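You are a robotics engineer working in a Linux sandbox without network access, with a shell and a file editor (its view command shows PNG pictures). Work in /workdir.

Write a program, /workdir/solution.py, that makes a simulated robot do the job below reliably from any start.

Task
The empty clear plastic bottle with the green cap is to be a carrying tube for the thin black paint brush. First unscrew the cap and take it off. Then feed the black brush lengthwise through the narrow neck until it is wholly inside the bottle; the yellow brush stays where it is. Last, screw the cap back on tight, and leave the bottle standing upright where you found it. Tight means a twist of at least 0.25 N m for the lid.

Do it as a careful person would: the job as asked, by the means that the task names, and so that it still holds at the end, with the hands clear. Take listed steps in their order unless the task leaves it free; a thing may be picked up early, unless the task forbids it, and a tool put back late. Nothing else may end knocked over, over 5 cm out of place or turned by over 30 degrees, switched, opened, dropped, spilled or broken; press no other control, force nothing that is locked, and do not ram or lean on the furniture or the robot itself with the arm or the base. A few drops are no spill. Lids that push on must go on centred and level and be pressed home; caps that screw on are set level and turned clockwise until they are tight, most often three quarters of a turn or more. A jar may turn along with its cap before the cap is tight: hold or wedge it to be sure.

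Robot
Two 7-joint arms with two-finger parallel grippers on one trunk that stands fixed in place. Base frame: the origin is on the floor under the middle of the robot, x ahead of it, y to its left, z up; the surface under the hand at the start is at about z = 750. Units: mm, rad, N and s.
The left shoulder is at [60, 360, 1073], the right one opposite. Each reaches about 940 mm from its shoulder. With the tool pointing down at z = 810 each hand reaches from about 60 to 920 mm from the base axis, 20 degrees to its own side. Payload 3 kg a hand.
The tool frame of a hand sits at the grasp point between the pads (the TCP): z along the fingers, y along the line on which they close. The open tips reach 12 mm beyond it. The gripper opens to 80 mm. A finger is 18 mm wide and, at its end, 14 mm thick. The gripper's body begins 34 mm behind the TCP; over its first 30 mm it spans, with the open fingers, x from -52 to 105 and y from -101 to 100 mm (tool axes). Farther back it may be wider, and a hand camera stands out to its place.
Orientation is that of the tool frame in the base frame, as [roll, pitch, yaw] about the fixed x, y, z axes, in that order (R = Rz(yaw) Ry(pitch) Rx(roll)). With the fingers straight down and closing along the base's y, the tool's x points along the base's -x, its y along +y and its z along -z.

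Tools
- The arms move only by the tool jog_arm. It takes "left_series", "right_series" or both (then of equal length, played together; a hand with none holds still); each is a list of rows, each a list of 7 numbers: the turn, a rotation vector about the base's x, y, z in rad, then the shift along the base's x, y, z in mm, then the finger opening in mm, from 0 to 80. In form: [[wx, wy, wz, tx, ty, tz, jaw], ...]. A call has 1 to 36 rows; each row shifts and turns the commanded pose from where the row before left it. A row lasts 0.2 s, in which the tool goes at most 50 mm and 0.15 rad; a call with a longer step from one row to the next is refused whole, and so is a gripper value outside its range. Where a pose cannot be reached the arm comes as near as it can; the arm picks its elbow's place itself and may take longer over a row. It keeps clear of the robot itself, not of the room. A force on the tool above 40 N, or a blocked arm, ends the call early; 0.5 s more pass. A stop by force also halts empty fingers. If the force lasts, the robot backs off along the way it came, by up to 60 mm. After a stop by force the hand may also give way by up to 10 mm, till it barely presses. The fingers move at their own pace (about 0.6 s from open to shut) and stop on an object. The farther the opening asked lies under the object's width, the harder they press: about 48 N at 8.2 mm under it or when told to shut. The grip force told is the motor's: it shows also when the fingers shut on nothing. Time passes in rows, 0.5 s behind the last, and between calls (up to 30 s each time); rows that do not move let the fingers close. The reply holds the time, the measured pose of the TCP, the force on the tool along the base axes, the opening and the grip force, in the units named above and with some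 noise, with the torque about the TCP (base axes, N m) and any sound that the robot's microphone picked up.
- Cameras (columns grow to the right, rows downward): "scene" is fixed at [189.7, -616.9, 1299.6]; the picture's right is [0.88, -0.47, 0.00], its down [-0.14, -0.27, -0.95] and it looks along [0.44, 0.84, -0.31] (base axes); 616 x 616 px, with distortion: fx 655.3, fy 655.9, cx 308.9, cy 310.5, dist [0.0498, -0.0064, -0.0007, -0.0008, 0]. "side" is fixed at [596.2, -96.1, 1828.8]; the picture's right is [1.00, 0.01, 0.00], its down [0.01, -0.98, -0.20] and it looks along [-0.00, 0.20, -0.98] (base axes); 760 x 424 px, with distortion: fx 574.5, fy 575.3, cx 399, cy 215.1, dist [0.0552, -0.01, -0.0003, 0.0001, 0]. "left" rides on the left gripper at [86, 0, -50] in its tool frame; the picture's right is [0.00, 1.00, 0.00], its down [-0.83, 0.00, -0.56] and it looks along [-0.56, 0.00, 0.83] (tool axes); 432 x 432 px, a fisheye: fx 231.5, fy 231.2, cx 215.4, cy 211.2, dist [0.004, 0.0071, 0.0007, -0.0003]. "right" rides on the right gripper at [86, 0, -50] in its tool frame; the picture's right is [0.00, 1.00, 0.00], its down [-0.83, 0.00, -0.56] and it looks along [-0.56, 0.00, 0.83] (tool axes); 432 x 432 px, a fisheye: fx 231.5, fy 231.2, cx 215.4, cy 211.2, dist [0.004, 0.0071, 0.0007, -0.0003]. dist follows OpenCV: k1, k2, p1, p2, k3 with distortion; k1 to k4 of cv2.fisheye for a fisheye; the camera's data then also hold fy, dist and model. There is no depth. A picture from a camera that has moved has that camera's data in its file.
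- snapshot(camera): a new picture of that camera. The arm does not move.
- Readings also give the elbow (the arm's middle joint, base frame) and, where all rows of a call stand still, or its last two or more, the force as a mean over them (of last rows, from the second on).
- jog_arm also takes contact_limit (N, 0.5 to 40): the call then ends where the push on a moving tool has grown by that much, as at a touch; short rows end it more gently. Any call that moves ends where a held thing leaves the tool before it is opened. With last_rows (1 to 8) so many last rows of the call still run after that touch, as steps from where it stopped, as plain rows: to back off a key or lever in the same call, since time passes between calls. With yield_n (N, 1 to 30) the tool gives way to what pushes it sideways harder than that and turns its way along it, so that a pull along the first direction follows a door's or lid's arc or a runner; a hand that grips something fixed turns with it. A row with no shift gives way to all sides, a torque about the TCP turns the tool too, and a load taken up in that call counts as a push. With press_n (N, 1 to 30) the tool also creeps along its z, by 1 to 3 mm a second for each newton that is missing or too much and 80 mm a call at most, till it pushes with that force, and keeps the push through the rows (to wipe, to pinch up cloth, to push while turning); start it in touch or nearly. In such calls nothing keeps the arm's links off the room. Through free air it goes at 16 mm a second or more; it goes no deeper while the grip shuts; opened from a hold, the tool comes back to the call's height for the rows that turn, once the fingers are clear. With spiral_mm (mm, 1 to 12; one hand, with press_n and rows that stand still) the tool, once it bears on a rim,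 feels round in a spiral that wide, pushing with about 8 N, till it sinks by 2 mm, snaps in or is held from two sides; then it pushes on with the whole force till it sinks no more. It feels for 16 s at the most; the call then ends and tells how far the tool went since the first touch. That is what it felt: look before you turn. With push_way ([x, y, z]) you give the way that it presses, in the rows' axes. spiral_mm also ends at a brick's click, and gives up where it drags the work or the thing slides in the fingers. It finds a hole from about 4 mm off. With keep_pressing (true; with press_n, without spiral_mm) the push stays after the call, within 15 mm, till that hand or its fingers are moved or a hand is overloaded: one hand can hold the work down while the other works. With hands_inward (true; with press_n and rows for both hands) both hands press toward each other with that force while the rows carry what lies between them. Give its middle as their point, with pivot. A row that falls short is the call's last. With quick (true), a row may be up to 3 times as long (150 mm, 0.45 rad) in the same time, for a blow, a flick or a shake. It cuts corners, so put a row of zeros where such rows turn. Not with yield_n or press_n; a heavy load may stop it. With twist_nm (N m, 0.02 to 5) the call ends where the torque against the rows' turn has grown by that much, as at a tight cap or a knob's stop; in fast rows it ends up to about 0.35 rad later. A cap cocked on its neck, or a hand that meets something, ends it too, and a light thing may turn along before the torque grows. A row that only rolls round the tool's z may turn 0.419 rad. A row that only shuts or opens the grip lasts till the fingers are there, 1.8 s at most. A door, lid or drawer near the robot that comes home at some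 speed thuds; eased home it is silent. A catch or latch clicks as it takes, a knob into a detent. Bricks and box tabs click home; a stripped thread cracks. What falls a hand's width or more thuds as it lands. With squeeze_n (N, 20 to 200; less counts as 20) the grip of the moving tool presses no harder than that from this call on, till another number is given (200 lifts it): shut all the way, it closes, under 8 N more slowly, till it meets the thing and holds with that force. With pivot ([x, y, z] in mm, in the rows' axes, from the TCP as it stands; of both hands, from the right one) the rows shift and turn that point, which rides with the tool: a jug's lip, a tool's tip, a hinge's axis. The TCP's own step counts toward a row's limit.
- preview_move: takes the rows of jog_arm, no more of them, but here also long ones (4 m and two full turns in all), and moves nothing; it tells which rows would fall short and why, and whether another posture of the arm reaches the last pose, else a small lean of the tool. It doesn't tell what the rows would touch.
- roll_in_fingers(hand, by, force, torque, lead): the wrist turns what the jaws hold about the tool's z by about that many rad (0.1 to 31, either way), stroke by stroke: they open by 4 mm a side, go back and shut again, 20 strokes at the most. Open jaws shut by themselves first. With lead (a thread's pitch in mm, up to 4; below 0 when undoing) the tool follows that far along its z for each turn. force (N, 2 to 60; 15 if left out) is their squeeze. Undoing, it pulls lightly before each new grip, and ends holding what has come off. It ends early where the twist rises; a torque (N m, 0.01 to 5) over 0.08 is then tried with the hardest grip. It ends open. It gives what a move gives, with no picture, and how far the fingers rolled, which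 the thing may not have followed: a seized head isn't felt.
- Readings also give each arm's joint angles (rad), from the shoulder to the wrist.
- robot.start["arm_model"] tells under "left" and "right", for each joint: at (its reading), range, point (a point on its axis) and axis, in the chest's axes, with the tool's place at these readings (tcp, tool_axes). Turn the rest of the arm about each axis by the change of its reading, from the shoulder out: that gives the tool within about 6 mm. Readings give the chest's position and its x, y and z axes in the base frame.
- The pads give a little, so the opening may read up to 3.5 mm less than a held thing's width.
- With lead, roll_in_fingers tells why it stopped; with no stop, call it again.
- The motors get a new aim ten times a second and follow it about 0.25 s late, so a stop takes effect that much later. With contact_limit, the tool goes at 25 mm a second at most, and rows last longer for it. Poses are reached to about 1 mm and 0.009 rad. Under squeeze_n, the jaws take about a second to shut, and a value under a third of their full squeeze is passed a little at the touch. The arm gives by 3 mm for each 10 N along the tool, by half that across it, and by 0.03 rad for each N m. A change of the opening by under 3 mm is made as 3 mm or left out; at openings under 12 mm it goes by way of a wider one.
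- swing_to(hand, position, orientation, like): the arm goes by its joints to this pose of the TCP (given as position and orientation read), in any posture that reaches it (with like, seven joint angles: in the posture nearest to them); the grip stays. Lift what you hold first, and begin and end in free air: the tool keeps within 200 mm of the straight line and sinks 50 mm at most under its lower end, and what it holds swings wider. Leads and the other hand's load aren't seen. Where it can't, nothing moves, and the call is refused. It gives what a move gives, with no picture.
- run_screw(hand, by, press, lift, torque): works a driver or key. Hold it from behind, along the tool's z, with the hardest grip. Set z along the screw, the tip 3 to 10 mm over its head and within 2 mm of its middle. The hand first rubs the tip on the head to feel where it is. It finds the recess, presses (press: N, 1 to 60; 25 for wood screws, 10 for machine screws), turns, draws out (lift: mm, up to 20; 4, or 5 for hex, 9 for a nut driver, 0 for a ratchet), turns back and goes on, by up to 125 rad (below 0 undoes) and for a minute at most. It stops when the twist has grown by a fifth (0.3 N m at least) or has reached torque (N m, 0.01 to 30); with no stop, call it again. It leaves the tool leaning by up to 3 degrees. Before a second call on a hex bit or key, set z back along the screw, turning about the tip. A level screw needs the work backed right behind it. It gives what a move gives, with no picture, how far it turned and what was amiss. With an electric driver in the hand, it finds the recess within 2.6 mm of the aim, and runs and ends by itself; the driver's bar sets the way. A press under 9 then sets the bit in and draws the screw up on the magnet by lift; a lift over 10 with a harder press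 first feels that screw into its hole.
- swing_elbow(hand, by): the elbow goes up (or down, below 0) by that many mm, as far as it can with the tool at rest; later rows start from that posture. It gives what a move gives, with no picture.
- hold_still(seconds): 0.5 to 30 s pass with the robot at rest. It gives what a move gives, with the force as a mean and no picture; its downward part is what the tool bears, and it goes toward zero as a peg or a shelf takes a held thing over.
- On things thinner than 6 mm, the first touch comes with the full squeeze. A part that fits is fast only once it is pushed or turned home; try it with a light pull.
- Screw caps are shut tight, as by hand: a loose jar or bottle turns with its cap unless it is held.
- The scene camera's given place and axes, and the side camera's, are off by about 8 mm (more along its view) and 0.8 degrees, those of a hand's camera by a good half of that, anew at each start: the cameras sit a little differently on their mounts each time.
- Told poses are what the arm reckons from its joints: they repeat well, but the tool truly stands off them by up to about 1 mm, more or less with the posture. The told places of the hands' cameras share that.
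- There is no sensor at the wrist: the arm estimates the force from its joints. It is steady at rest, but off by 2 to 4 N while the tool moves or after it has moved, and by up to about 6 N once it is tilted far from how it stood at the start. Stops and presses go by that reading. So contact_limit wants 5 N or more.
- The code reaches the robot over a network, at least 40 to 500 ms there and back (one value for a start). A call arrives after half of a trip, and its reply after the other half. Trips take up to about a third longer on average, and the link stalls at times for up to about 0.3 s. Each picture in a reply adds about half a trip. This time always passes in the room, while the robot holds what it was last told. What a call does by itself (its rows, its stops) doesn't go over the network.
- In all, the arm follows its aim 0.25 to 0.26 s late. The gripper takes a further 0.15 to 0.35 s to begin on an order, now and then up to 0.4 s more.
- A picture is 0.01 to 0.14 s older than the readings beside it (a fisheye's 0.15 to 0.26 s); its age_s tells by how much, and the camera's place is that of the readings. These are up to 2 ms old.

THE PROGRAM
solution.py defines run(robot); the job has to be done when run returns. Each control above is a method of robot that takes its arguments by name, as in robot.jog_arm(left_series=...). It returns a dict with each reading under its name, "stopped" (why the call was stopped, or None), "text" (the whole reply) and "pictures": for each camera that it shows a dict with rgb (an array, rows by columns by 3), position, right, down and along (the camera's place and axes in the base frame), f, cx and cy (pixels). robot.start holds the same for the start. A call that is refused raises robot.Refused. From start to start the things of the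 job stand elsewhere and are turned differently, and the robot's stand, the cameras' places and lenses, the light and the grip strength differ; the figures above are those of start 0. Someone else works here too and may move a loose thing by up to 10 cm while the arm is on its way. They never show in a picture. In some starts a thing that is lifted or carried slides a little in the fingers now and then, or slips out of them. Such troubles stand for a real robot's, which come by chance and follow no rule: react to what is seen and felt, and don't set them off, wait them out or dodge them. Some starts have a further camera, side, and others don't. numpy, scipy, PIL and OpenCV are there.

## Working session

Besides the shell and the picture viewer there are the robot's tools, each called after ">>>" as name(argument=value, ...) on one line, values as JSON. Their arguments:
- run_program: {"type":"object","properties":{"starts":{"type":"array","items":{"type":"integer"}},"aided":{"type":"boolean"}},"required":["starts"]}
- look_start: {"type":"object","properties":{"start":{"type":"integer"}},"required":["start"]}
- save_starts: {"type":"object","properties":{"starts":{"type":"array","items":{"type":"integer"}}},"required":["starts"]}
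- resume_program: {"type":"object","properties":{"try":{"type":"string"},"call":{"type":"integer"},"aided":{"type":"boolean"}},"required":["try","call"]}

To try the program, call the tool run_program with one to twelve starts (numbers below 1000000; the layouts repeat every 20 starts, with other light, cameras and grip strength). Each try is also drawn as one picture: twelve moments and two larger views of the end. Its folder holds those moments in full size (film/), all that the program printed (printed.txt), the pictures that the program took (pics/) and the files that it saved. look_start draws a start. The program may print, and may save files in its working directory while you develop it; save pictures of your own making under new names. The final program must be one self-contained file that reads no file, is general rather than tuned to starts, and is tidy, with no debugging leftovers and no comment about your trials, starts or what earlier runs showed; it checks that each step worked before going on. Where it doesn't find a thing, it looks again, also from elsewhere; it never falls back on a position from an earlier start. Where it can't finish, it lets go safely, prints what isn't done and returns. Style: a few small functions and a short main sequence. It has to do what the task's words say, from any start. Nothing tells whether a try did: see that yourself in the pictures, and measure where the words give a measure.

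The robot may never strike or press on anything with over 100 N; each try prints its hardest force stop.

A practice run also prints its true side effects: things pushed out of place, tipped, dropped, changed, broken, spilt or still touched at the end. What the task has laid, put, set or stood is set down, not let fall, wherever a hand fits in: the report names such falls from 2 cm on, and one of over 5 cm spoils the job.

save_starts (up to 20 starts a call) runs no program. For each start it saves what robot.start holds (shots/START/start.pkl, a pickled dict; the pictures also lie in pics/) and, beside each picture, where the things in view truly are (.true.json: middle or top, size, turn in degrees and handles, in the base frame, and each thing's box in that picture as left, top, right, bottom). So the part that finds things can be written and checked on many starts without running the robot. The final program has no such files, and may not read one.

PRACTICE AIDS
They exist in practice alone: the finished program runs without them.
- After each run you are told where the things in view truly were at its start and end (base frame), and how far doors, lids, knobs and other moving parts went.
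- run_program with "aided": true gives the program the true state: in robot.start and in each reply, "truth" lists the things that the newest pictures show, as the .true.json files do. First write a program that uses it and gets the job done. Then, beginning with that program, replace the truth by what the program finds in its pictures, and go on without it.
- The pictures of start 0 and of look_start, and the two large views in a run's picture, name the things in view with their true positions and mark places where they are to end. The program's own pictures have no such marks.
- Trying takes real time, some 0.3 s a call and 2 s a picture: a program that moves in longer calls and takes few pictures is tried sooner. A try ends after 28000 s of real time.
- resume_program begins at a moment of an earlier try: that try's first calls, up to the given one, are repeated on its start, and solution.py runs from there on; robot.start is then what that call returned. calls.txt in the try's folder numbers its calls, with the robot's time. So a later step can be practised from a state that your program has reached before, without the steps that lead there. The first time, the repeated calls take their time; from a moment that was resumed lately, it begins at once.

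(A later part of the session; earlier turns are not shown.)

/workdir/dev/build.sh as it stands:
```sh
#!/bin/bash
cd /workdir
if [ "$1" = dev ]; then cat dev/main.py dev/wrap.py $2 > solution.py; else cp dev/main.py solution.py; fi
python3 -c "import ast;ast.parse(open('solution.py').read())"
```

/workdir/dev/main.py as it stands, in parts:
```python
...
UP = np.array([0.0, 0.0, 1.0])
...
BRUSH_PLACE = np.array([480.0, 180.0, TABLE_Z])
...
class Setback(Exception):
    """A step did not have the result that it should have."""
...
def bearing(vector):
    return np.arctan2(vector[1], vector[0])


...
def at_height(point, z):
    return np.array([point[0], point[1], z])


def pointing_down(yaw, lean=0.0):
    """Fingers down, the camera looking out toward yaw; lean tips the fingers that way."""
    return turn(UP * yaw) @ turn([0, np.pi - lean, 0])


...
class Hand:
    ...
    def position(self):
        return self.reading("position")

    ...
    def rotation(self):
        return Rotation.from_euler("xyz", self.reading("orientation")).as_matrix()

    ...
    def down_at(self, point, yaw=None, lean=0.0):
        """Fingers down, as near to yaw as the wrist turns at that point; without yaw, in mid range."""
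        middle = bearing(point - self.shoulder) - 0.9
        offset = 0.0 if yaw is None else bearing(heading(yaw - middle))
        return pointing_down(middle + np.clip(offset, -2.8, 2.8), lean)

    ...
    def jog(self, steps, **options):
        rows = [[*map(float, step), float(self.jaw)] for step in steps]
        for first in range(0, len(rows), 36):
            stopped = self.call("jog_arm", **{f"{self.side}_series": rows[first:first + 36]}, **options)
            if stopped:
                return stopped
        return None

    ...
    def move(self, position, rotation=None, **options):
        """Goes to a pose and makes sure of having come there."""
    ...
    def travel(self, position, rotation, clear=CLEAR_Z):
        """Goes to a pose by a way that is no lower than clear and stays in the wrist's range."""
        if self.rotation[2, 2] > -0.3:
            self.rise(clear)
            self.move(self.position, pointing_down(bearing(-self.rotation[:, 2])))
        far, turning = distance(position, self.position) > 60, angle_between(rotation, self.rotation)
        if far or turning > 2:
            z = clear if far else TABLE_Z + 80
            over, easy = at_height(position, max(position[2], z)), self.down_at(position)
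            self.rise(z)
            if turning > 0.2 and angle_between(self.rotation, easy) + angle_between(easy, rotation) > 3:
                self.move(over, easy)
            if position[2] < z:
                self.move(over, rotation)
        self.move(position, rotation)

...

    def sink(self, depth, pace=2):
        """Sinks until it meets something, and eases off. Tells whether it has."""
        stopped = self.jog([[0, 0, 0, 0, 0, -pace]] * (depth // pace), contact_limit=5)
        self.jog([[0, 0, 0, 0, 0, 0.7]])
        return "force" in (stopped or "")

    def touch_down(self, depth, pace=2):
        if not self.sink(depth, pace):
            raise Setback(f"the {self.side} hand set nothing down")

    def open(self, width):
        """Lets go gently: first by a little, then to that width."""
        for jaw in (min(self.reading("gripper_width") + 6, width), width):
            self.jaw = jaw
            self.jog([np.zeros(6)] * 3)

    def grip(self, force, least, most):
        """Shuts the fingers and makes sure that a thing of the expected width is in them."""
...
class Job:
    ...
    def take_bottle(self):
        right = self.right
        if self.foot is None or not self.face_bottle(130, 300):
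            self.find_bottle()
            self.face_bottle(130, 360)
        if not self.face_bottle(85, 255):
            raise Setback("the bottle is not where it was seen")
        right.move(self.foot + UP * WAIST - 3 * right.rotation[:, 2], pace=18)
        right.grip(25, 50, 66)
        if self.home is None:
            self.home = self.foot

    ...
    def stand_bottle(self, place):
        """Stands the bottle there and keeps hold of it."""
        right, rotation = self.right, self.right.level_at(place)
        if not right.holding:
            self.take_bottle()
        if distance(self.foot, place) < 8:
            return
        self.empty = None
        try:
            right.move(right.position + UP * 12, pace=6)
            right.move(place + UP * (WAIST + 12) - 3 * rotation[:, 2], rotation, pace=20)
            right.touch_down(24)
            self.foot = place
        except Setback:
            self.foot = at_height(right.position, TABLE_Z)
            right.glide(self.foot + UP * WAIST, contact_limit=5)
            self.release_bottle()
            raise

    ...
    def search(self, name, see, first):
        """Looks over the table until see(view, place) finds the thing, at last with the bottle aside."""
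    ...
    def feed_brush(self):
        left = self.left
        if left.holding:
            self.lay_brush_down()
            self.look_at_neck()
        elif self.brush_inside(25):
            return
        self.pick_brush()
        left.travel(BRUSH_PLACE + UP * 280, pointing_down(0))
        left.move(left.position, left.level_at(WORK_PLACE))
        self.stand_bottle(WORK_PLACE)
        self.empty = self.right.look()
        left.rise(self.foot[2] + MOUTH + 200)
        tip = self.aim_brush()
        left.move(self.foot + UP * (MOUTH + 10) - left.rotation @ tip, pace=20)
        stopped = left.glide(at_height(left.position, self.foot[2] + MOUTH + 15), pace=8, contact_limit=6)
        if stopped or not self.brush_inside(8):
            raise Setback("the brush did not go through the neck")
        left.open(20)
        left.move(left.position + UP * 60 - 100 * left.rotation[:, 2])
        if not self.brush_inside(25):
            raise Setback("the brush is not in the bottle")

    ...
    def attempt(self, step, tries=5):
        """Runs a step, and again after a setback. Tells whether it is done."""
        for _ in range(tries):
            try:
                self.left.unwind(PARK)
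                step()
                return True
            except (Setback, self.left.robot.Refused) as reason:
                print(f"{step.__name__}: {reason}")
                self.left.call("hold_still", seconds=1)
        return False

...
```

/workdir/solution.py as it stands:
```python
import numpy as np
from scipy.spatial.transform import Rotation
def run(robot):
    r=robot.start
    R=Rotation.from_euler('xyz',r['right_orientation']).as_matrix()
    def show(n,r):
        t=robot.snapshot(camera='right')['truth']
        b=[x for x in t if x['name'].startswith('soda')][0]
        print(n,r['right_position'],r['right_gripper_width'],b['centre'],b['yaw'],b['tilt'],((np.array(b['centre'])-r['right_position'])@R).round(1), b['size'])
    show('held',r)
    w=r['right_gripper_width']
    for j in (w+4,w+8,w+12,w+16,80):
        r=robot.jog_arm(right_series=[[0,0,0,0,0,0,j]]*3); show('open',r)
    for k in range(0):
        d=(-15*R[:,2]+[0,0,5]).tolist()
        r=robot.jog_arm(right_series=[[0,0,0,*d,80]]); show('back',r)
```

```bash
cd /workdir; python3 - <<'E'
s=open('dev/main.py').read()
def rep(a,b):
    global s
    assert s.count(a)==1,(s.count(a),a)
    s=s.replace(a,b)
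rep("except (Setback, self.left.robot.Refused) as reason:","except (Setback, ValueError, self.left.robot.Refused) as reason:")
rep('''raise Setback(f"the {self.side} hand set nothing down")''','''raise Setback(f"the {self.side} hand felt no touch")''')
open('dev/main.py','w').write(s)
E
dev/build.sh; python3 -m pyflakes solution.py 2>&1 | head; for w in $(grep -oE "^[A-Z_]{3,}" solution.py | sort -u) $(grep -oE "def [a-z_]+" solution.py | cut -c5- | sort -u); do c=$(grep -cw $w solution.py); [ $c -lt 2 ] && echo unused $w; done; awk 'length>110' solution.py; sed -n 14,48p solution.py; sed -n '/^class Job/,$p' solution.py | sed -n '118,215p'
```

```text
python3.13: No module named pyflakes
unused run

UP = np.array([0.0, 0.0, 1.0])
TABLE_Z = 750.0
FINGER_TIP = 12.5                 # beyond the TCP
FINGER_WIDTH = 18.0
BODY_EDGE = (15.0, 0.0, -34.0)    # the gripper's body bounds the camera's view there; tool frame
PAD_CENTRE = (4.9, 2.1, 0.1)      # tool x, y outside the opening, z

# The bottle is described by its foot, the middle of its base; heights count from there.
Band = namedtuple("Band", "middle radius height hollow")
CAPPED = Band(224.6, 15.1, 20.3, False)     # the green cap together with its seal ring
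RING = Band(216.5, 15.5, 0.0, True)         # the green seal ring, which stays on the neck
CAP = Band(7.5, 15.0, 14.7, False)          # the cap alone, on the table
WAIST, MOUTH, TIGHT_CAP = 86.0, 233.0, 228.0
TWIST = 0.45                      # N m
CAP_GRIP = 6.3                    # the cap's middle lies so far beyond the TCP

HANDLE_LENGTH = 138.0             # the black part of the brush
FERRULE_GRIP = 12.0               # beyond the handle's thick end
BRUSH_RADIUS = 3.0
HELD_TIP = np.array([-147.0, 0.0, 18.0])    # the handle's thin end, in the tool frame, as gripped

WORK_PLACE = np.array([500.0, -190.0, TABLE_Z])
CAP_PLACE = np.array([595.0, -40.0, TABLE_Z])
BRUSH_PLACE = np.array([480.0, 180.0, TABLE_Z])
SIDE_PLACES = np.array([[330.0, -410.0, TABLE_Z], [730.0, -410.0, TABLE_Z]])
LOOKOUTS = np.c_[[450, 680, 520, 680, 380], [-60, -100, -220, 170, 170], [TABLE_Z] * 5]
PARK = np.array([450.0, 300.0, TABLE_Z + 480])
CAP_YAW = -2.1                    # turns the left hand's slim side to the bottle
CLEAR_Z = TABLE_Z + 280           # a hand pointing down passes over the bottle


class Setback(Exception):
    """A step did not have the result that it should have."""

        if foot is None or distance(foot, self.right.position + 3 * self.right.rotation[:, 2]) > 6:
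            self.park_left()
            self.release_bottle()
            raise Setback("the bottle does not stand upright in the fingers")
        self.foot = foot
        return self.band is CAPPED

    # The cap, in the left hand.

    def lift_cap_off(self):
        """Unscrews the cap, unless it lies loose on the neck and comes with a light pull."""
        left, grip = self.left, self.foot + UP * (TIGHT_CAP + CAP_GRIP)
        left.jaw = 50.0
        left.move(grip + UP * 20)
        left.move(grip, pace=8)
        left.grip(40, 27, 36)
        if self.opened and not left.glide(grip + UP * 28, contact_limit=6):
            return
        self.opened = True
        stopped = left.call("roll_in_fingers", hand="left", by=-25, force=30, lead=-3)
        if "come off" not in (stopped or "") or left.glide(left.position + UP * 20, contact_limit=10):
            left.open(50)
            raise Setback(f"the cap does not come off: {stopped}")

    def grip_cap(self, middle, rotation):
        left = self.left
        grip = middle - rotation[:, 2] * CAP_GRIP
        grip[2] = max(grip[2], TABLE_Z + 2 + np.abs(rotation[2]) @ [FINGER_WIDTH / 2, 0, FINGER_TIP])
        left.travel(grip + UP * 45, rotation)
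        left.jaw = 50.0
        left.move(grip, pace=12)
        left.grip(40, 13, 36)

    def set_cap_down(self, rotation=None):
        left = self.left
        clear = CLEAR_Z if distance(self.foot, WORK_PLACE) < 150 else TABLE_Z + 50
        left.travel(CAP_PLACE + UP * 34, left.rotation if rotation is None else rotation, clear)
        left.touch_down(26)
        left.open(50)

    def take_cap_off(self):
        """Ends with the neck bare and measured and the left hand empty."""
        if self.left.holding:
            self.set_cap_down()
        if self.look_at_neck():
            self.tight_z = self.tight_z or self.foot[2]
            self.lift_cap_off()
            self.set_cap_down()
            if self.look_at_neck():
                raise Setback("the cap is still on the bottle")

    def cap_pose(self, views, place):
        seen = see_loose_cap(views, place)
        if seen is None:
            raise Setback("the cap is not where it was seen")
        return seen

    def fetch_cap(self, place):
        """Brings the cap to its place from far out, however it lies."""
        left, rotation = self.left, pointing_down(bearing(place - self.left.shoulder), 0.5)
        left.travel(place + UP * 70, rotation)
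        middle, _ = self.cap_pose([left.look()], place)
        self.grip_cap(at_height(middle, TABLE_Z + CAP.middle), rotation)
        self.set_cap_down()

    def tip_cap(self, middle, top):
        """Turns a cap that does not stand on its opening by up to a quarter turn toward that."""
        self.make_room(middle)
        yaw, lean = (-1.0, 0.55) if top[2] < -0.5 else (bearing(-top), 0.1)
        self.grip_cap(middle, self.left.down_at(middle, yaw, lean))
        self.set_cap_down(self.left.down_at(CAP_PLACE, 1.2, -1.0))

    def pick_cap(self):
        """Takes the cap from above, after setting it upright in a free place if need be."""
        left = self.left
        for _ in range(7):
            place = self.search("cap", lambda view, near: see_green_spot(view, near, self.foot), CAP_PLACE)
            if crowded(place):
                self.make_room(place)
            if distance(place, left.shoulder) > 760:
                self.fetch_cap(place)
                continue
            middle, top = self.cap_pose(left.look_around(place + UP * CAP.middle), place)
            if top[2] < 0.5:
                self.tip_cap(middle, top)
            elif crowded(place):
                self.grip_cap(middle, left.rotation)
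                self.set_cap_down()
            elif distance(self.foot, WORK_PLACE) > 15:
                self.park_left()
                self.look_at_neck()
            else:
                return self.grip_cap(middle, left.down_at(middle, CAP_YAW))
        raise Setback("the cap does not stay upright")

    def held_cap(self, lean=1.0):
        """Where the middle of the cap is, from the TCP."""
        left = self.left
```

>>> run_program(starts=[100,101,102,103,104,105,106,107,108,109])

```text
start 100: the program ran to its end; ended at 314 s after 129 calls; force stops 0; side effects: none; picture: runs/025_start100/film.png
truly, at the start (base frame, mm): soda bottle middle [782.0, -27.0, 866.0], turned -64.0 degrees; black paint brush middle [530.0, 200.0, 753.0], turned -180.0 degrees
truly, at the end (base frame, mm): soda bottle middle [782.0, -28.0, 866.0], turned -70.0 degrees; black paint brush middle [776.0, -30.0, 844.0], turned -56.0 degrees; lid middle [782.0, -28.0, 979.0], turned 15.0 degrees

start 101: the program ran to its end; ended at 320 s after 129 calls; force stops 0; side effects: none; picture: runs/025_start101/film.png
truly, at the start (base frame, mm): soda bottle middle [679.0, -210.0, 866.0], turned -180.0 degrees; black paint brush middle [480.0, 200.0, 753.0], turned 180.0 degrees; lid middle [679.0, -210.0, 978.0], turned -180.0 degrees
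truly, at the end (base frame, mm): soda bottle middle [679.0, -209.0, 866.0], turned 180.0 degrees; black paint brush middle [679.0, -202.0, 844.0], turned -44.0 degrees; lid middle [679.0, -209.0, 979.0], turned -80.0 degrees

start 102: the program ran to its end; ended at 309 s after 127 calls; force stops 0; side effects: none; picture: runs/025_start102/film.png
truly, at the start (base frame, mm): soda bottle middle [408.0, -231.0, 866.0], turned -144.0 degrees; black paint brush middle [480.0, 100.0, 753.0], turned -180.0 degrees; lid middle [408.0, -231.0, 978.0], turned -144.0 degrees
truly, at the end (base frame, mm): soda bottle middle [406.0, -235.0, 866.0], turned -150.0 degrees; black paint brush middle [402.0, -229.0, 844.0], turned -8.0 degrees; lid middle [406.0, -235.0, 979.0], turned -56.0 degrees

start 103: the program ran to its end; ended at 329 s after 127 calls; force stops 0; side effects: none; picture: runs/025_start103/film.png
truly, at the start (base frame, mm): soda bottle middle [487.0, -243.0, 866.0], turned -89.0 degrees; black paint brush middle [530.0, 100.0, 753.0], turned 180.0 degrees; lid middle [487.0, -243.0, 978.0], turned -89.0 degrees
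truly, at the end (base frame, mm): soda bottle middle [487.0, -242.0, 866.0], turned -94.0 degrees; black paint brush middle [479.0, -241.0, 844.0], turned -17.0 degrees; lid middle [487.0, -242.0, 979.0], turned -99.0 degrees

start 104: the program ran to its end; ended at 369 s after 133 calls; force stops 0; side effects: none; picture: runs/025_start104/film.png
truly, at the start (base frame, mm): soda bottle middle [337.0, -244.0, 866.0], turned 8.0 degrees; black paint brush middle [480.0, 150.0, 753.0], turned 180.0 degrees; lid middle [337.0, -244.0, 978.0], turned 8.0 degrees
truly, at the end (base frame, mm): soda bottle middle [334.0, -242.0, 866.0], turned 7.0 degrees; black paint brush middle [335.0, -236.0, 844.0], turned 9.0 degrees; lid middle [334.0, -242.0, 979.0], turned 99.0 degrees

start 105: the program ran to its end; ended at 400 s after 168 calls; force stops 0; side effects: none; picture: runs/025_start105/film.png
truly, at the start (base frame, mm): soda bottle middle [408.0, -305.0, 866.0], turned -99.0 degrees; black paint brush middle [480.0, 100.0, 753.0], turned -180.0 degrees; lid middle [408.0, -305.0, 978.0], turned -99.0 degrees
truly, at the end (base frame, mm): soda bottle middle [407.0, -306.0, 866.0], turned -100.0 degrees; black paint brush middle [411.0, -302.0, 844.0], turned -12.0 degrees; lid middle [407.0, -306.0, 979.0], turned 1.0 degrees
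put_cap_on: the cap does not go onto the neck

start 106: the program ran to its end; ended at 337 s after 152 calls; force stops 0; side effects: none; picture: runs/025_start106/film.png
truly, at the start (base frame, mm): soda bottle middle [645.0, -271.0, 866.0], turned -11.0 degrees; black paint brush middle [480.0, 150.0, 753.0], turned -180.0 degrees; lid middle [645.0, -271.0, 978.0], turned -11.0 degrees
truly, at the end (base frame, mm): soda bottle middle [645.0, -272.0, 866.0], turned -16.0 degrees; black paint brush middle [646.0, -264.0, 844.0], turned -48.0 degrees; lid middle [645.0, -272.0, 979.0], turned 78.0 degrees
put_cap_on: the bottle does not stand upright in the fingers

start 107: the program ran to its end; ended at 336 s after 154 calls; force stops 0; side effects: none; picture: runs/025_start107/film.png
truly, at the start (base frame, mm): soda bottle middle [570.0, -54.0, 866.0], turned 154.0 degrees; black paint brush middle [480.0, 150.0, 753.0], turned -180.0 degrees; lid middle [570.0, -54.0, 978.0], turned 154.0 degrees
truly, at the end (base frame, mm): soda bottle middle [569.0, -53.0, 866.0], turned 143.0 degrees; black paint brush middle [565.0, -59.0, 844.0], turned -28.0 degrees; lid middle [569.0, -53.0, 979.0], turned -129.0 degrees
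put_cap_on: the bottle does not stand upright in the fingers

start 108: the program ran to its end; ended at 386 s after 151 calls; force stops 0; side effects: none; picture: runs/025_start108/film.png
truly, at the start (base frame, mm): soda bottle middle [573.0, -37.0, 866.0], turned -8.0 degrees; black paint brush middle [480.0, 150.0, 753.0], turned 180.0 degrees; lid middle [573.0, -37.0, 978.0], turned -8.0 degrees
truly, at the end (base frame, mm): soda bottle middle [572.0, -36.0, 866.0], turned -8.0 degrees; black paint brush middle [573.0, -31.0, 844.0], turned -24.0 degrees; lid middle [572.0, -36.0, 979.0], turned 43.0 degrees
put_cap_on: the left hand was stopped: stopped in row 11 (left hand): the held thing left the tool; the commanded pose is now the measured one

start 109: the program ran to its end; ended at 289 s after 128 calls; force stops 0; side effects: none; picture: runs/025_start109/film.png
truly, at the start (base frame, mm): soda bottle middle [451.0, -34.0, 866.0], turned 62.0 degrees; black paint brush middle [480.0, 150.0, 753.0], turned 180.0 degrees; lid middle [451.0, -34.0, 978.0], turned 62.0 degrees
truly, at the end (base frame, mm): soda bottle middle [452.0, -30.0, 866.0], turned 57.0 degrees; black paint brush middle [450.0, -23.0, 844.0], turned -5.0 degrees; lid middle [452.0, -30.0, 979.0], turned 141.0 degrees
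```

View /workdir/runs/025_start108/film.png

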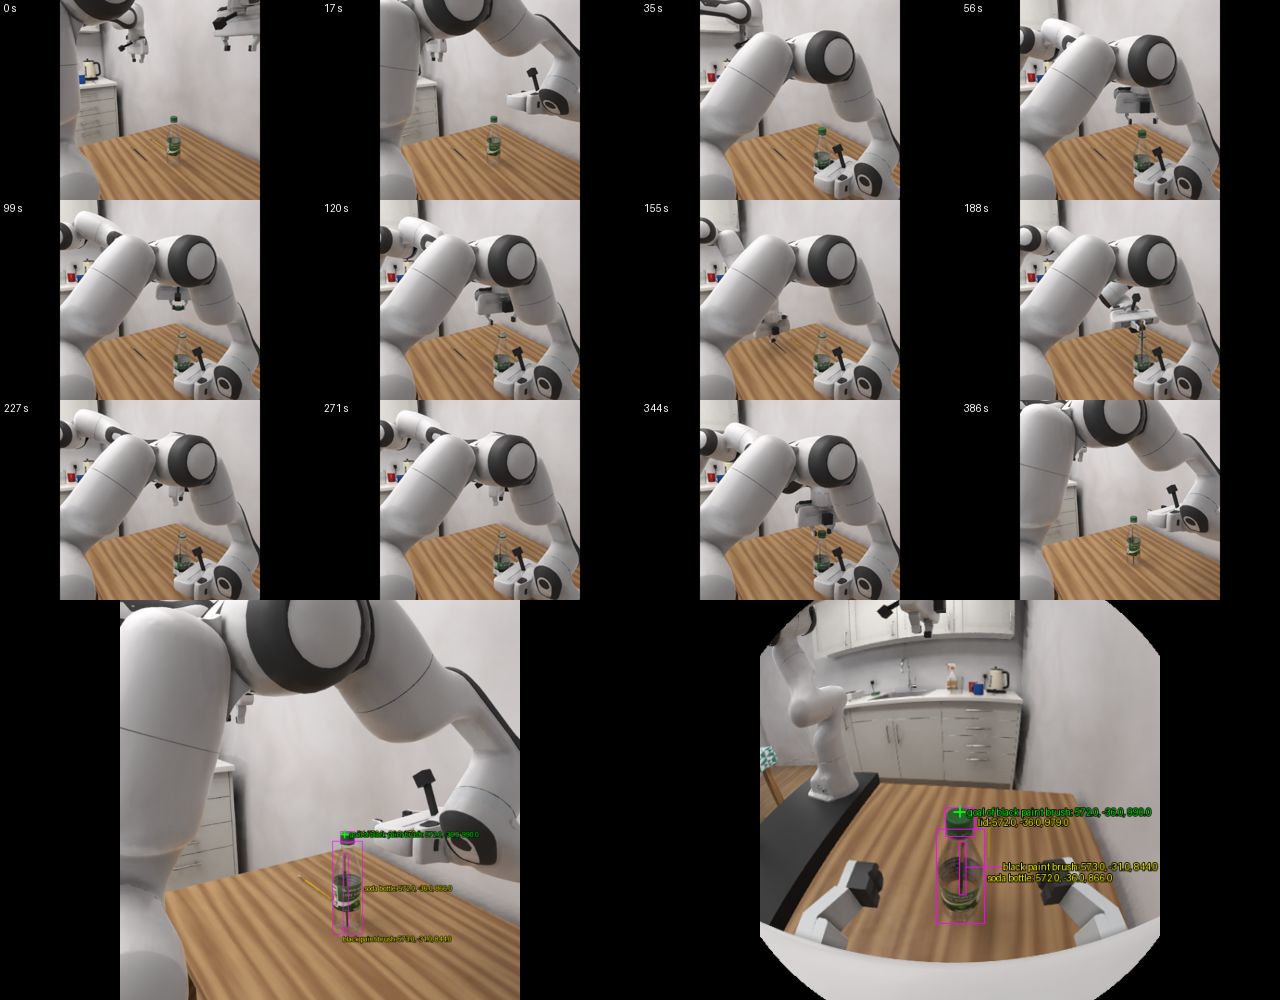

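```bash
cd /workdir; cp solution.py dev/final_v1.py; ls runs/025_start106/film runs/025_start106/pics | head -60 | tr '\n' ' '; for s in 106 107; do grep -n "roll" runs/025_start$s/calls.txt; done; grep -h -B14 "SETBACK the bottle does not stand upright" runs/01[2-9]*/log.txt runs/020*/log.txt | grep -E "truth|see_band" | cut -c1-120 | tail -24
```

```text
runs/025_start106/film: 00_0s.png 01_24s.png 02_38s.png 03_86s.png 04_98s.png 05_127s.png 06_142s.png 07_175s.png 08_197s.png 09_253s.png 10_284s.png 11_337s.png  runs/025_start106/pics: 000_left.json 000_left.png 000_right.json 000_right.png 000_scene.json 000_scene.png 000_side.json 000_side.png 003_left.json 003_left.png 007_right.json 007_right.png 010_right.json 010_right.png 014_right.json 014_right.png 017_right.json 017_right.png 032_left.json 032_left.png 036_left.json 036_left.png 057_left.json 057_left.png 061_left.json 061_left.png 064_left.json 064_left.png 068_left.json 068_left.png 079_right.json 079_right.png 084_left.json 084_left.png 089_right.json 089_right.png 094_right.json 094_right.png 101_left.json 101_left.png 104_left.json 104_left.png 108_left.json 108_left.png 111_left.json 33:33 85.5 s roll_in_fingers
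108:108 253.3 s roll_in_fingers
33:33 83.3 s roll_in_fingers
114:114 258.2 s roll_in_fingers
      truth soda[498, -182, 869] y-85 t0  | blac[480, 100, 753] y-180 t89  | lid[590, -49, 758] y117 t0 
      truth soda[498, -182, 869] y-85 t0  | blac[480, 100, 753] y-180 t89  | lid[590, -49, 758] y117 t0 
       see_band [497.75, -183.28, 752.87]
      truth soda[500, -189, 868] y150 t5  | blac[502, -183, 845] y156 t10  | lid[499, -180, 980] y94 t5 
      truth soda[500, -189, 868] y150 t5  | blac[502, -183, 845] y156 t10  | lid[499, -180, 980] y94 t5 
       see_band [497.77, -180.76, 752.17]
      truth soda[499, -186, 868] y-151 t3  | blac[502, -181, 845] y8 t7 
      truth soda[499, -186, 868] y-151 t3  | blac[502, -181, 845] y8 t7 
       see_band [498.02, -181.64, 751.98]
      truth soda[501, -195, 870] y41 t1  | blac[497, -188, 847] y10 t5  | lid[592, -54, 758] y86 t0 
      truth soda[501, -195, 870] y41 t1  | blac[497, -188, 847] y10 t5  | lid[592, -54, 758] y86 t0 
       see_band [498.08, -195.12, 755.57]
      truth soda[500, -188, 868] y-151 t2  | blac[502, -181, 845] y164 t6 
      truth soda[500, -188, 868] y-151 t2  | blac[502, -181, 845] y164 t6 
       see_band [497.63, -183.97, 751.58]
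      truth soda[499, -187, 867] y-29 t2  | blac[503, -191, 844] y-3 t5  | lid[499, -184, 979] y59 t2 
      truth soda[499, -187, 867] y-29 t2  | blac[503, -191, 844] y-3 t5  | lid[499, -184, 979] y59 t2 
       see_band [498.48, -183.86, 752.19]
```

>>> run_program(starts=[110,111,112,113,114,115,116,117,118,119])

```text
start 110: the program ran to its end; ended at 287 s after 127 calls; force stops 0; side effects: none; picture: runs/026_start110/film.png
truly, at the start (base frame, mm): soda bottle middle [744.0, -72.0, 866.0], turned -53.0 degrees; black paint brush middle [530.0, 100.0, 753.0], turned 180.0 degrees; lid middle [744.0, -72.0, 978.0], turned -53.0 degrees
truly, at the end (base frame, mm): soda bottle middle [745.0, -72.0, 866.0], turned -56.0 degrees; black paint brush middle [739.0, -75.0, 844.0], turned -51.0 degrees; lid middle [745.0, -72.0, 979.0], turned 29.0 degrees

start 111: the program ran to its end; ended at 318 s after 127 calls; force stops 0; side effects: none; picture: runs/026_start111/film.png
truly, at the start (base frame, mm): soda bottle middle [753.0, -160.0, 866.0], turned 177.0 degrees; black paint brush middle [480.0, 150.0, 753.0], turned -180.0 degrees; lid middle [753.0, -160.0, 978.0], turned 177.0 degrees
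truly, at the end (base frame, mm): soda bottle middle [755.0, -157.0, 866.0], turned 172.0 degrees; black paint brush middle [751.0, -163.0, 844.0], turned -58.0 degrees; lid middle [755.0, -157.0, 978.0], turned 165.0 degrees

start 112: the program ran to its end; ended at 309 s after 132 calls; force stops 0; side effects: none; picture: runs/026_start112/film.png
truly, at the start (base frame, mm): soda bottle middle [625.0, -161.0, 866.0], turned 54.0 degrees; black paint brush middle [480.0, 100.0, 753.0], turned 180.0 degrees; lid middle [625.0, -161.0, 978.0], turned 54.0 degrees
truly, at the end (base frame, mm): soda bottle middle [625.0, -163.0, 866.0], turned 53.0 degrees; black paint brush middle [629.0, -168.0, 844.0], turned -34.0 degrees; lid middle [625.0, -163.0, 979.0], turned 145.0 degrees
put_cap_on: the left hand does not reach [ 500. -189. 1030.]

start 113: the program ran to its end; ended at 291 s after 127 calls; force stops 0; side effects: none; picture: runs/026_start113/film.png
truly, at the start (base frame, mm): soda bottle middle [677.0, -195.0, 866.0], turned 141.0 degrees; black paint brush middle [480.0, 100.0, 753.0], turned 180.0 degrees; lid middle [677.0, -195.0, 978.0], turned 141.0 degrees
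truly, at the end (base frame, mm): soda bottle middle [674.0, -197.0, 866.0], turned 138.0 degrees; black paint brush middle [675.0, -190.0, 844.0], turned -45.0 degrees; lid middle [674.0, -197.0, 979.0], turned -129.0 degrees

start 114: the program ran to its end; ended at 349 s after 130 calls; force stops 0; side effects: none; picture: runs/026_start114/film.png
truly, at the start (base frame, mm): soda bottle middle [462.0, -309.0, 866.0], turned -141.0 degrees; black paint brush middle [480.0, 100.0, 753.0], turned 180.0 degrees; lid middle [462.0, -309.0, 978.0], turned -141.0 degrees
truly, at the end (base frame, mm): soda bottle middle [459.0, -310.0, 866.0], turned -143.0 degrees; black paint brush middle [462.0, -316.0, 844.0], turned -22.0 degrees; lid middle [459.0, -310.0, 979.0], turned -50.0 degrees

start 115: the program ran to its end; ended at 287 s after 130 calls; force stops 0; side effects: none; picture: runs/026_start115/film.png
truly, at the start (base frame, mm): soda bottle middle [377.0, -90.0, 866.0], turned -4.0 degrees; black paint brush middle [480.0, 150.0, 753.0], turned 180.0 degrees; lid middle [377.0, -90.0, 978.0], turned -4.0 degrees
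truly, at the end (base frame, mm): soda bottle middle [376.0, -89.0, 866.0], turned -5.0 degrees; black paint brush middle [381.0, -95.0, 844.0], turned 10.0 degrees; lid middle [376.0, -89.0, 979.0], turned 76.0 degrees

start 116: the program ran to its end; ended at 320 s after 134 calls; force stops 0; side effects: none; picture: runs/026_start116/film.png
truly, at the start (base frame, mm): soda bottle middle [443.0, -126.0, 866.0], turned -123.0 degrees; black paint brush middle [480.0, 200.0, 753.0], turned -180.0 degrees; lid middle [443.0, -126.0, 978.0], turned -123.0 degrees
truly, at the end (base frame, mm): soda bottle middle [443.0, -126.0, 866.0], turned -128.0 degrees; black paint brush middle [436.0, -122.0, 844.0], turned -3.0 degrees; lid middle [443.0, -126.0, 979.0], turned -47.0 degrees
put_cap_on: the left hand does not reach [ 500. -191. 1031.]

start 117: the program ran to its end; ended at 303 s after 130 calls; force stops 0; side effects: none; picture: runs/026_start117/film.png
truly, at the start (base frame, mm): soda bottle middle [625.0, -20.0, 866.0], turned -132.0 degrees; black paint brush middle [480.0, 200.0, 753.0], turned 180.0 degrees; lid middle [625.0, -20.0, 978.0], turned -132.0 degrees
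truly, at the end (base frame, mm): soda bottle middle [625.0, -19.0, 866.0], turned -136.0 degrees; black paint brush middle [624.0, -26.0, 844.0], turned -31.0 degrees; lid middle [625.0, -19.0, 978.0], turned -56.0 degrees

start 118: the program ran to its end; ended at 339 s after 128 calls; force stops 0; side effects: none; picture: runs/026_start118/film.png
truly, at the start (base frame, mm): soda bottle middle [679.0, -231.0, 866.0], turned 126.0 degrees; black paint brush middle [480.0, 150.0, 753.0], turned 180.0 degrees; lid middle [679.0, -231.0, 978.0], turned 126.0 degrees
truly, at the end (base frame, mm): soda bottle middle [678.0, -234.0, 866.0], turned 118.0 degrees; black paint brush middle [675.0, -231.0, 844.0], turned -54.0 degrees; lid middle [678.0, -234.0, 979.0], turned -149.0 degrees

start 119: the program ran to its end; ended at 284 s after 127 calls; force stops 0; side effects: none; picture: runs/026_start119/film.png
truly, at the start (base frame, mm): soda bottle middle [357.0, -121.0, 866.0], turned 154.0 degrees; black paint brush middle [480.0, 150.0, 753.0], turned 180.0 degrees; lid middle [357.0, -121.0, 978.0], turned 154.0 degrees
truly, at the end (base frame, mm): soda bottle middle [357.0, -122.0, 866.0], turned 149.0 degrees; black paint brush middle [354.0, -116.0, 844.0], turned 15.0 degrees; lid middle [357.0, -122.0, 979.0], turned -130.0 degrees
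```

```bash
cd /workdir; python3 - <<'E'
s=open('dev/main.py').read()
def rep(a,b):
    global s
    assert s.count(a)==1,(s.count(a),a)
    s=s.replace(a,b)
rep('''            self.move(self.position, pointing_down(bearing(-self.rotation[:, 2])))
''','''            self.move(at_height(TURN_PLACE, self.position[2]))
            self.move(self.position, pointing_down(0))
''')
rep('''                self.move(over, easy)
''','''                self.move(self.position, self.down_at(self.position))
                self.move(over, easy)
''')
rep('''CAP_YAW = -2.1 ''','''TURN_PLACE = BRUSH_PLACE + UP * 280         # the left wrist has room there to turn level and back
CAP_YAW = -2.1 ''')
rep("left.travel(BRUSH_PLACE + UP * 280, pointing_down(0))","left.travel(TURN_PLACE, pointing_down(0))")
rep('''    def sink(self, depth, pace=2):
        """Sinks until it meets something, and eases off. Tells whether it has."""''','''    def sink(self, depth, pace=2, ease=0.7):
        """Sinks until it meets something, then eases off (or presses on). Tells whether it met it."""''')
rep("self.jog([[0, 0, 0, 0, 0, 0.7]])","self.jog([[0, 0, 0, 0, 0, ease]])")
rep('''    def touch_down(self, depth, pace=2):
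        if not self.sink(depth, pace):''','''    def touch_down(self, depth, **options):
        if not self.sink(depth, **options):''')
rep("right.touch_down(24)","right.touch_down(24, ease=-1.0)")
rep("right.grip(25, 50, 66)","right.grip(35, 50, 66)")
open('dev/main.py','w').write(s)
E
dev/build.sh dev; cat > /tmp/st.py <<'E'
import re,glob,sys,numpy as np
for f in sorted(glob.glob(f'/workdir/runs/{sys.argv[1]}*/log.txt')):
    T=open(f).read(); L=T.split('\n')
    tilt=[int(x) for x in re.findall(r'soda\[[^]]*\] y\S+ t(\d+)',T)]
    z=[int(x) for x in re.findall(r'soda\[\d+, -?\d+, (\d+)\]',T)]
    w=re.findall(r'take_bottle jog_ R \S+ \S+ \S+ w (\S+) .*squeeze',T)
    F=[re.search(r'F \[[^,]*,[^,]*, ([^]]*)\]',L[i+1])[1] for i,l in enumerate(L) if 'stand_bottle' in l and 'contact_limit' in l]
    print(f[14:-8],'tilt',max(tilt),'z',max(z),'w',w,'Fz',F,'spiral',T.count('spiral_mm'),'setbacks',T.count('SETBACK'))
E
python3 /tmp/st.py 020
```

```text
020_start76 tilt 2 z 868 w ['57.0'] Fz ['-5.9', '-5.5'] spiral 1 setbacks 1
020_start77 tilt 0 z 868 w ['55.6'] Fz ['0.1', '-1.0'] spiral 0 setbacks 0
020_start78 tilt 2 z 868 w ['56.3'] Fz ['2.8', '2.7'] spiral 1 setbacks 0
020_start79 tilt 0 z 868 w ['56.1'] Fz ['3.2', '4.1'] spiral 0 setbacks 0
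020_start80 tilt 0 z 867 w ['55.9'] Fz ['1.2', '3.3'] spiral 0 setbacks 0
020_start81 tilt 0 z 868 w ['55.4'] Fz ['-1.6', '-0.5'] spiral 0 setbacks 0
020_start82 tilt 0 z 868 w ['56.0'] Fz ['-0.6', '1.9'] spiral 0 setbacks 0
020_start83 tilt 0 z 868 w ['55.7'] Fz ['-5.3', '-5.2'] spiral 0 setbacks 0
020_start84 tilt 4 z 868 w ['57.0'] Fz ['-0.2', '-0.9'] spiral 0 setbacks 0
020_start85 tilt 2 z 868 w ['56.6'] Fz ['3.2', '3.5'] spiral 0 setbacks 0
020_start86 tilt 1 z 867 w ['56.8'] Fz ['-0.6', '0.2'] spiral 0 setbacks 0
020_start87 tilt 4 z 868 w ['56.6'] Fz ['2.8', '4.6'] spiral 0 setbacks 0
```

>>> run_program(starts=[76,84,86,87,105,106,107,112,116,88,89,90], aided=true)

```text
start 76: the program ran to its end; ended at 338 s after 138 calls; force stops 0; side effects: none; picture: runs/027_start76/film.png
truly, at the start (base frame, mm): soda bottle middle [443.0, -126.0, 866.0], turned -123.0 degrees; black paint brush middle [480.0, 200.0, 753.0], turned 180.0 degrees; lid middle [443.0, -126.0, 978.0], turned -123.0 degrees
truly, at the end (base frame, mm): soda bottle middle [443.0, -128.0, 866.0], turned -125.0 degrees; black paint brush middle [438.0, -132.0, 844.0], turned -2.0 degrees; lid middle [443.0, -128.0, 979.0], turned -34.0 degrees

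start 84: the program ran to its end; ended at 296 s after 134 calls; force stops 0; side effects: none; picture: runs/027_start84/film.png
truly, at the start (base frame, mm): soda bottle middle [337.0, -244.0, 866.0], turned 8.0 degrees; black paint brush middle [480.0, 150.0, 753.0], turned 180.0 degrees; lid middle [337.0, -244.0, 978.0], turned 8.0 degrees
truly, at the end (base frame, mm): soda bottle middle [336.0, -245.0, 866.0], turned 3.0 degrees; black paint brush middle [332.0, -251.0, 844.0], turned 30.0 degrees; lid middle [336.0, -245.0, 979.0], turned 95.0 degrees

start 86: the program ran to its end; ended at 334 s after 151 calls; force stops 0; side effects: none; picture: runs/027_start86/film.png
truly, at the start (base frame, mm): soda bottle middle [645.0, -271.0, 866.0], turned -11.0 degrees; black paint brush middle [480.0, 150.0, 753.0], turned -180.0 degrees; lid middle [645.0, -271.0, 978.0], turned -11.0 degrees
truly, at the end (base frame, mm): soda bottle middle [644.0, -271.0, 866.0], turned -11.0 degrees; black paint brush middle [637.0, -270.0, 844.0], turned -42.0 degrees; lid middle [644.0, -271.0, 979.0], turned 79.0 degrees
put_cap_on: the left hand was stopped: stopped in row 11 (left hand): the held thing left the tool; the commanded pose is now the measured one

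start 87: the program ran to its end; ended at 319 s after 131 calls; force stops 0; side effects: none; picture: runs/027_start87/film.png
truly, at the start (base frame, mm): soda bottle middle [570.0, -54.0, 866.0], turned 154.0 degrees; black paint brush middle [480.0, 150.0, 753.0], turned -180.0 degrees; lid middle [570.0, -54.0, 978.0], turned 154.0 degrees
truly, at the end (base frame, mm): soda bottle middle [569.0, -53.0, 866.0], turned 152.0 degrees; black paint brush middle [567.0, -48.0, 844.0], turned -22.0 degrees; lid middle [569.0, -53.0, 979.0], turned -123.0 degrees

start 105: the program ran to its end; ended at 336 s after 131 calls; force stops 0; side effects: none; picture: runs/027_start105/film.png
truly, at the start (base frame, mm): soda bottle middle [408.0, -305.0, 866.0], turned -99.0 degrees; black paint brush middle [480.0, 100.0, 753.0], turned -180.0 degrees; lid middle [408.0, -305.0, 978.0], turned -99.0 degrees
truly, at the end (base frame, mm): soda bottle middle [408.0, -307.0, 866.0], turned -99.0 degrees; black paint brush middle [413.0, -308.0, 844.0], turned -10.0 degrees; lid middle [408.0, -307.0, 979.0], turned -2.0 degrees
take_cap_off: the left hand was stopped: stopped in row 10 (left hand): the held thing left the tool; the commanded pose is now the measured one

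start 106: the program ran to its end; ended at 296 s after 131 calls; force stops 0; side effects: none; picture: runs/027_start106/film.png
truly, at the start (base frame, mm): soda bottle middle [645.0, -271.0, 866.0], turned -11.0 degrees; black paint brush middle [480.0, 150.0, 753.0], turned -180.0 degrees; lid middle [645.0, -271.0, 978.0], turned -11.0 degrees
truly, at the end (base frame, mm): soda bottle middle [646.0, -271.0, 866.0], turned -12.0 degrees; black paint brush middle [638.0, -269.0, 844.0], turned -43.0 degrees; lid middle [646.0, -271.0, 979.0], turned 80.0 degrees

start 107: the program ran to its end; ended at 288 s after 130 calls; force stops 0; side effects: none; picture: runs/027_start107/film.png
truly, at the start (base frame, mm): soda bottle middle [570.0, -54.0, 866.0], turned 154.0 degrees; black paint brush middle [480.0, 150.0, 753.0], turned -180.0 degrees; lid middle [570.0, -54.0, 978.0], turned 154.0 degrees
truly, at the end (base frame, mm): soda bottle middle [570.0, -54.0, 866.0], turned 153.0 degrees; black paint brush middle [566.0, -48.0, 844.0], turned -22.0 degrees; lid middle [570.0, -54.0, 978.0], turned -119.0 degrees
take_cap_off: the left hand was stopped: stopped in row 8 (left hand): the held thing left the tool; the commanded pose is now the measured one

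start 112: the program ran to its end; ended at 360 s after 155 calls; force stops 0; side effects: none; picture: runs/027_start112/film.png
truly, at the start (base frame, mm): soda bottle middle [625.0, -161.0, 866.0], turned 54.0 degrees; black paint brush middle [480.0, 100.0, 753.0], turned 180.0 degrees; lid middle [625.0, -161.0, 978.0], turned 54.0 degrees
truly, at the end (base frame, mm): soda bottle middle [627.0, -161.0, 866.0], turned 47.0 degrees; black paint brush middle [634.0, -163.0, 844.0], turned -44.0 degrees; lid middle [627.0, -161.0, 978.0], turned 138.0 degrees
put_cap_on: the bottle does not stand upright in the fingers

start 116: the program ran to its end; ended at 317 s after 134 calls; force stops 0; side effects: none; picture: runs/027_start116/film.png
truly, at the start (base frame, mm): soda bottle middle [443.0, -126.0, 866.0], turned -123.0 degrees; black paint brush middle [480.0, 200.0, 753.0], turned -180.0 degrees; lid middle [443.0, -126.0, 978.0], turned -123.0 degrees
truly, at the end (base frame, mm): soda bottle middle [444.0, -126.0, 866.0], turned -123.0 degrees; black paint brush middle [440.0, -132.0, 844.0], turned 0.0 degrees; lid middle [444.0, -126.0, 979.0], turned -30.0 degrees

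start 88: the program ran to its end; ended at 304 s after 133 calls; force stops 0; side effects: none; picture: runs/027_start88/film.png
truly, at the start (base frame, mm): soda bottle middle [573.0, -37.0, 866.0], turned -7.0 degrees; black paint brush middle [480.0, 150.0, 753.0], turned -180.0 degrees; lid middle [573.0, -37.0, 978.0], turned -7.0 degrees
truly, at the end (base frame, mm): soda bottle middle [574.0, -37.0, 866.0], turned -8.0 degrees; black paint brush middle [580.0, -40.0, 844.0], turned -19.0 degrees; lid middle [574.0, -37.0, 979.0], turned 86.0 degrees

start 89: the program ran to its end; ended at 325 s after 133 calls; force stops 0; side effects: none; picture: runs/027_start89/film.png
truly, at the start (base frame, mm): soda bottle middle [451.0, -34.0, 866.0], turned 62.0 degrees; black paint brush middle [480.0, 150.0, 753.0], turned 180.0 degrees; lid middle [451.0, -34.0, 978.0], turned 62.0 degrees
truly, at the end (base frame, mm): soda bottle middle [451.0, -34.0, 866.0], turned 60.0 degrees; black paint brush middle [444.0, -32.0, 844.0], turned 0.0 degrees; lid middle [451.0, -34.0, 979.0], turned 156.0 degrees

start 90: the program ran to its end; ended at 395 s after 160 calls; force stops 0; side effects: none; picture: runs/027_start90/film.png
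truly, at the start (base frame, mm): soda bottle middle [744.0, -72.0, 866.0], turned -53.0 degrees; black paint brush middle [530.0, 100.0, 753.0], turned 180.0 degrees; lid middle [744.0, -72.0, 978.0], turned -53.0 degrees
truly, at the end (base frame, mm): soda bottle middle [745.0, -72.0, 866.0], turned -54.0 degrees; black paint brush middle [746.0, -66.0, 844.0], turned -50.0 degrees; lid middle [745.0, -72.0, 979.0], turned 28.0 degrees
take_cap_off: the left hand was stopped: stopped in row 1 (left hand): the held thing left the tool; the commanded pose is now the measured one
put_cap_on: the left hand was stopped: stopped in row 3 (left hand): the held thing left the tool; the commanded pose is now the measured one
```

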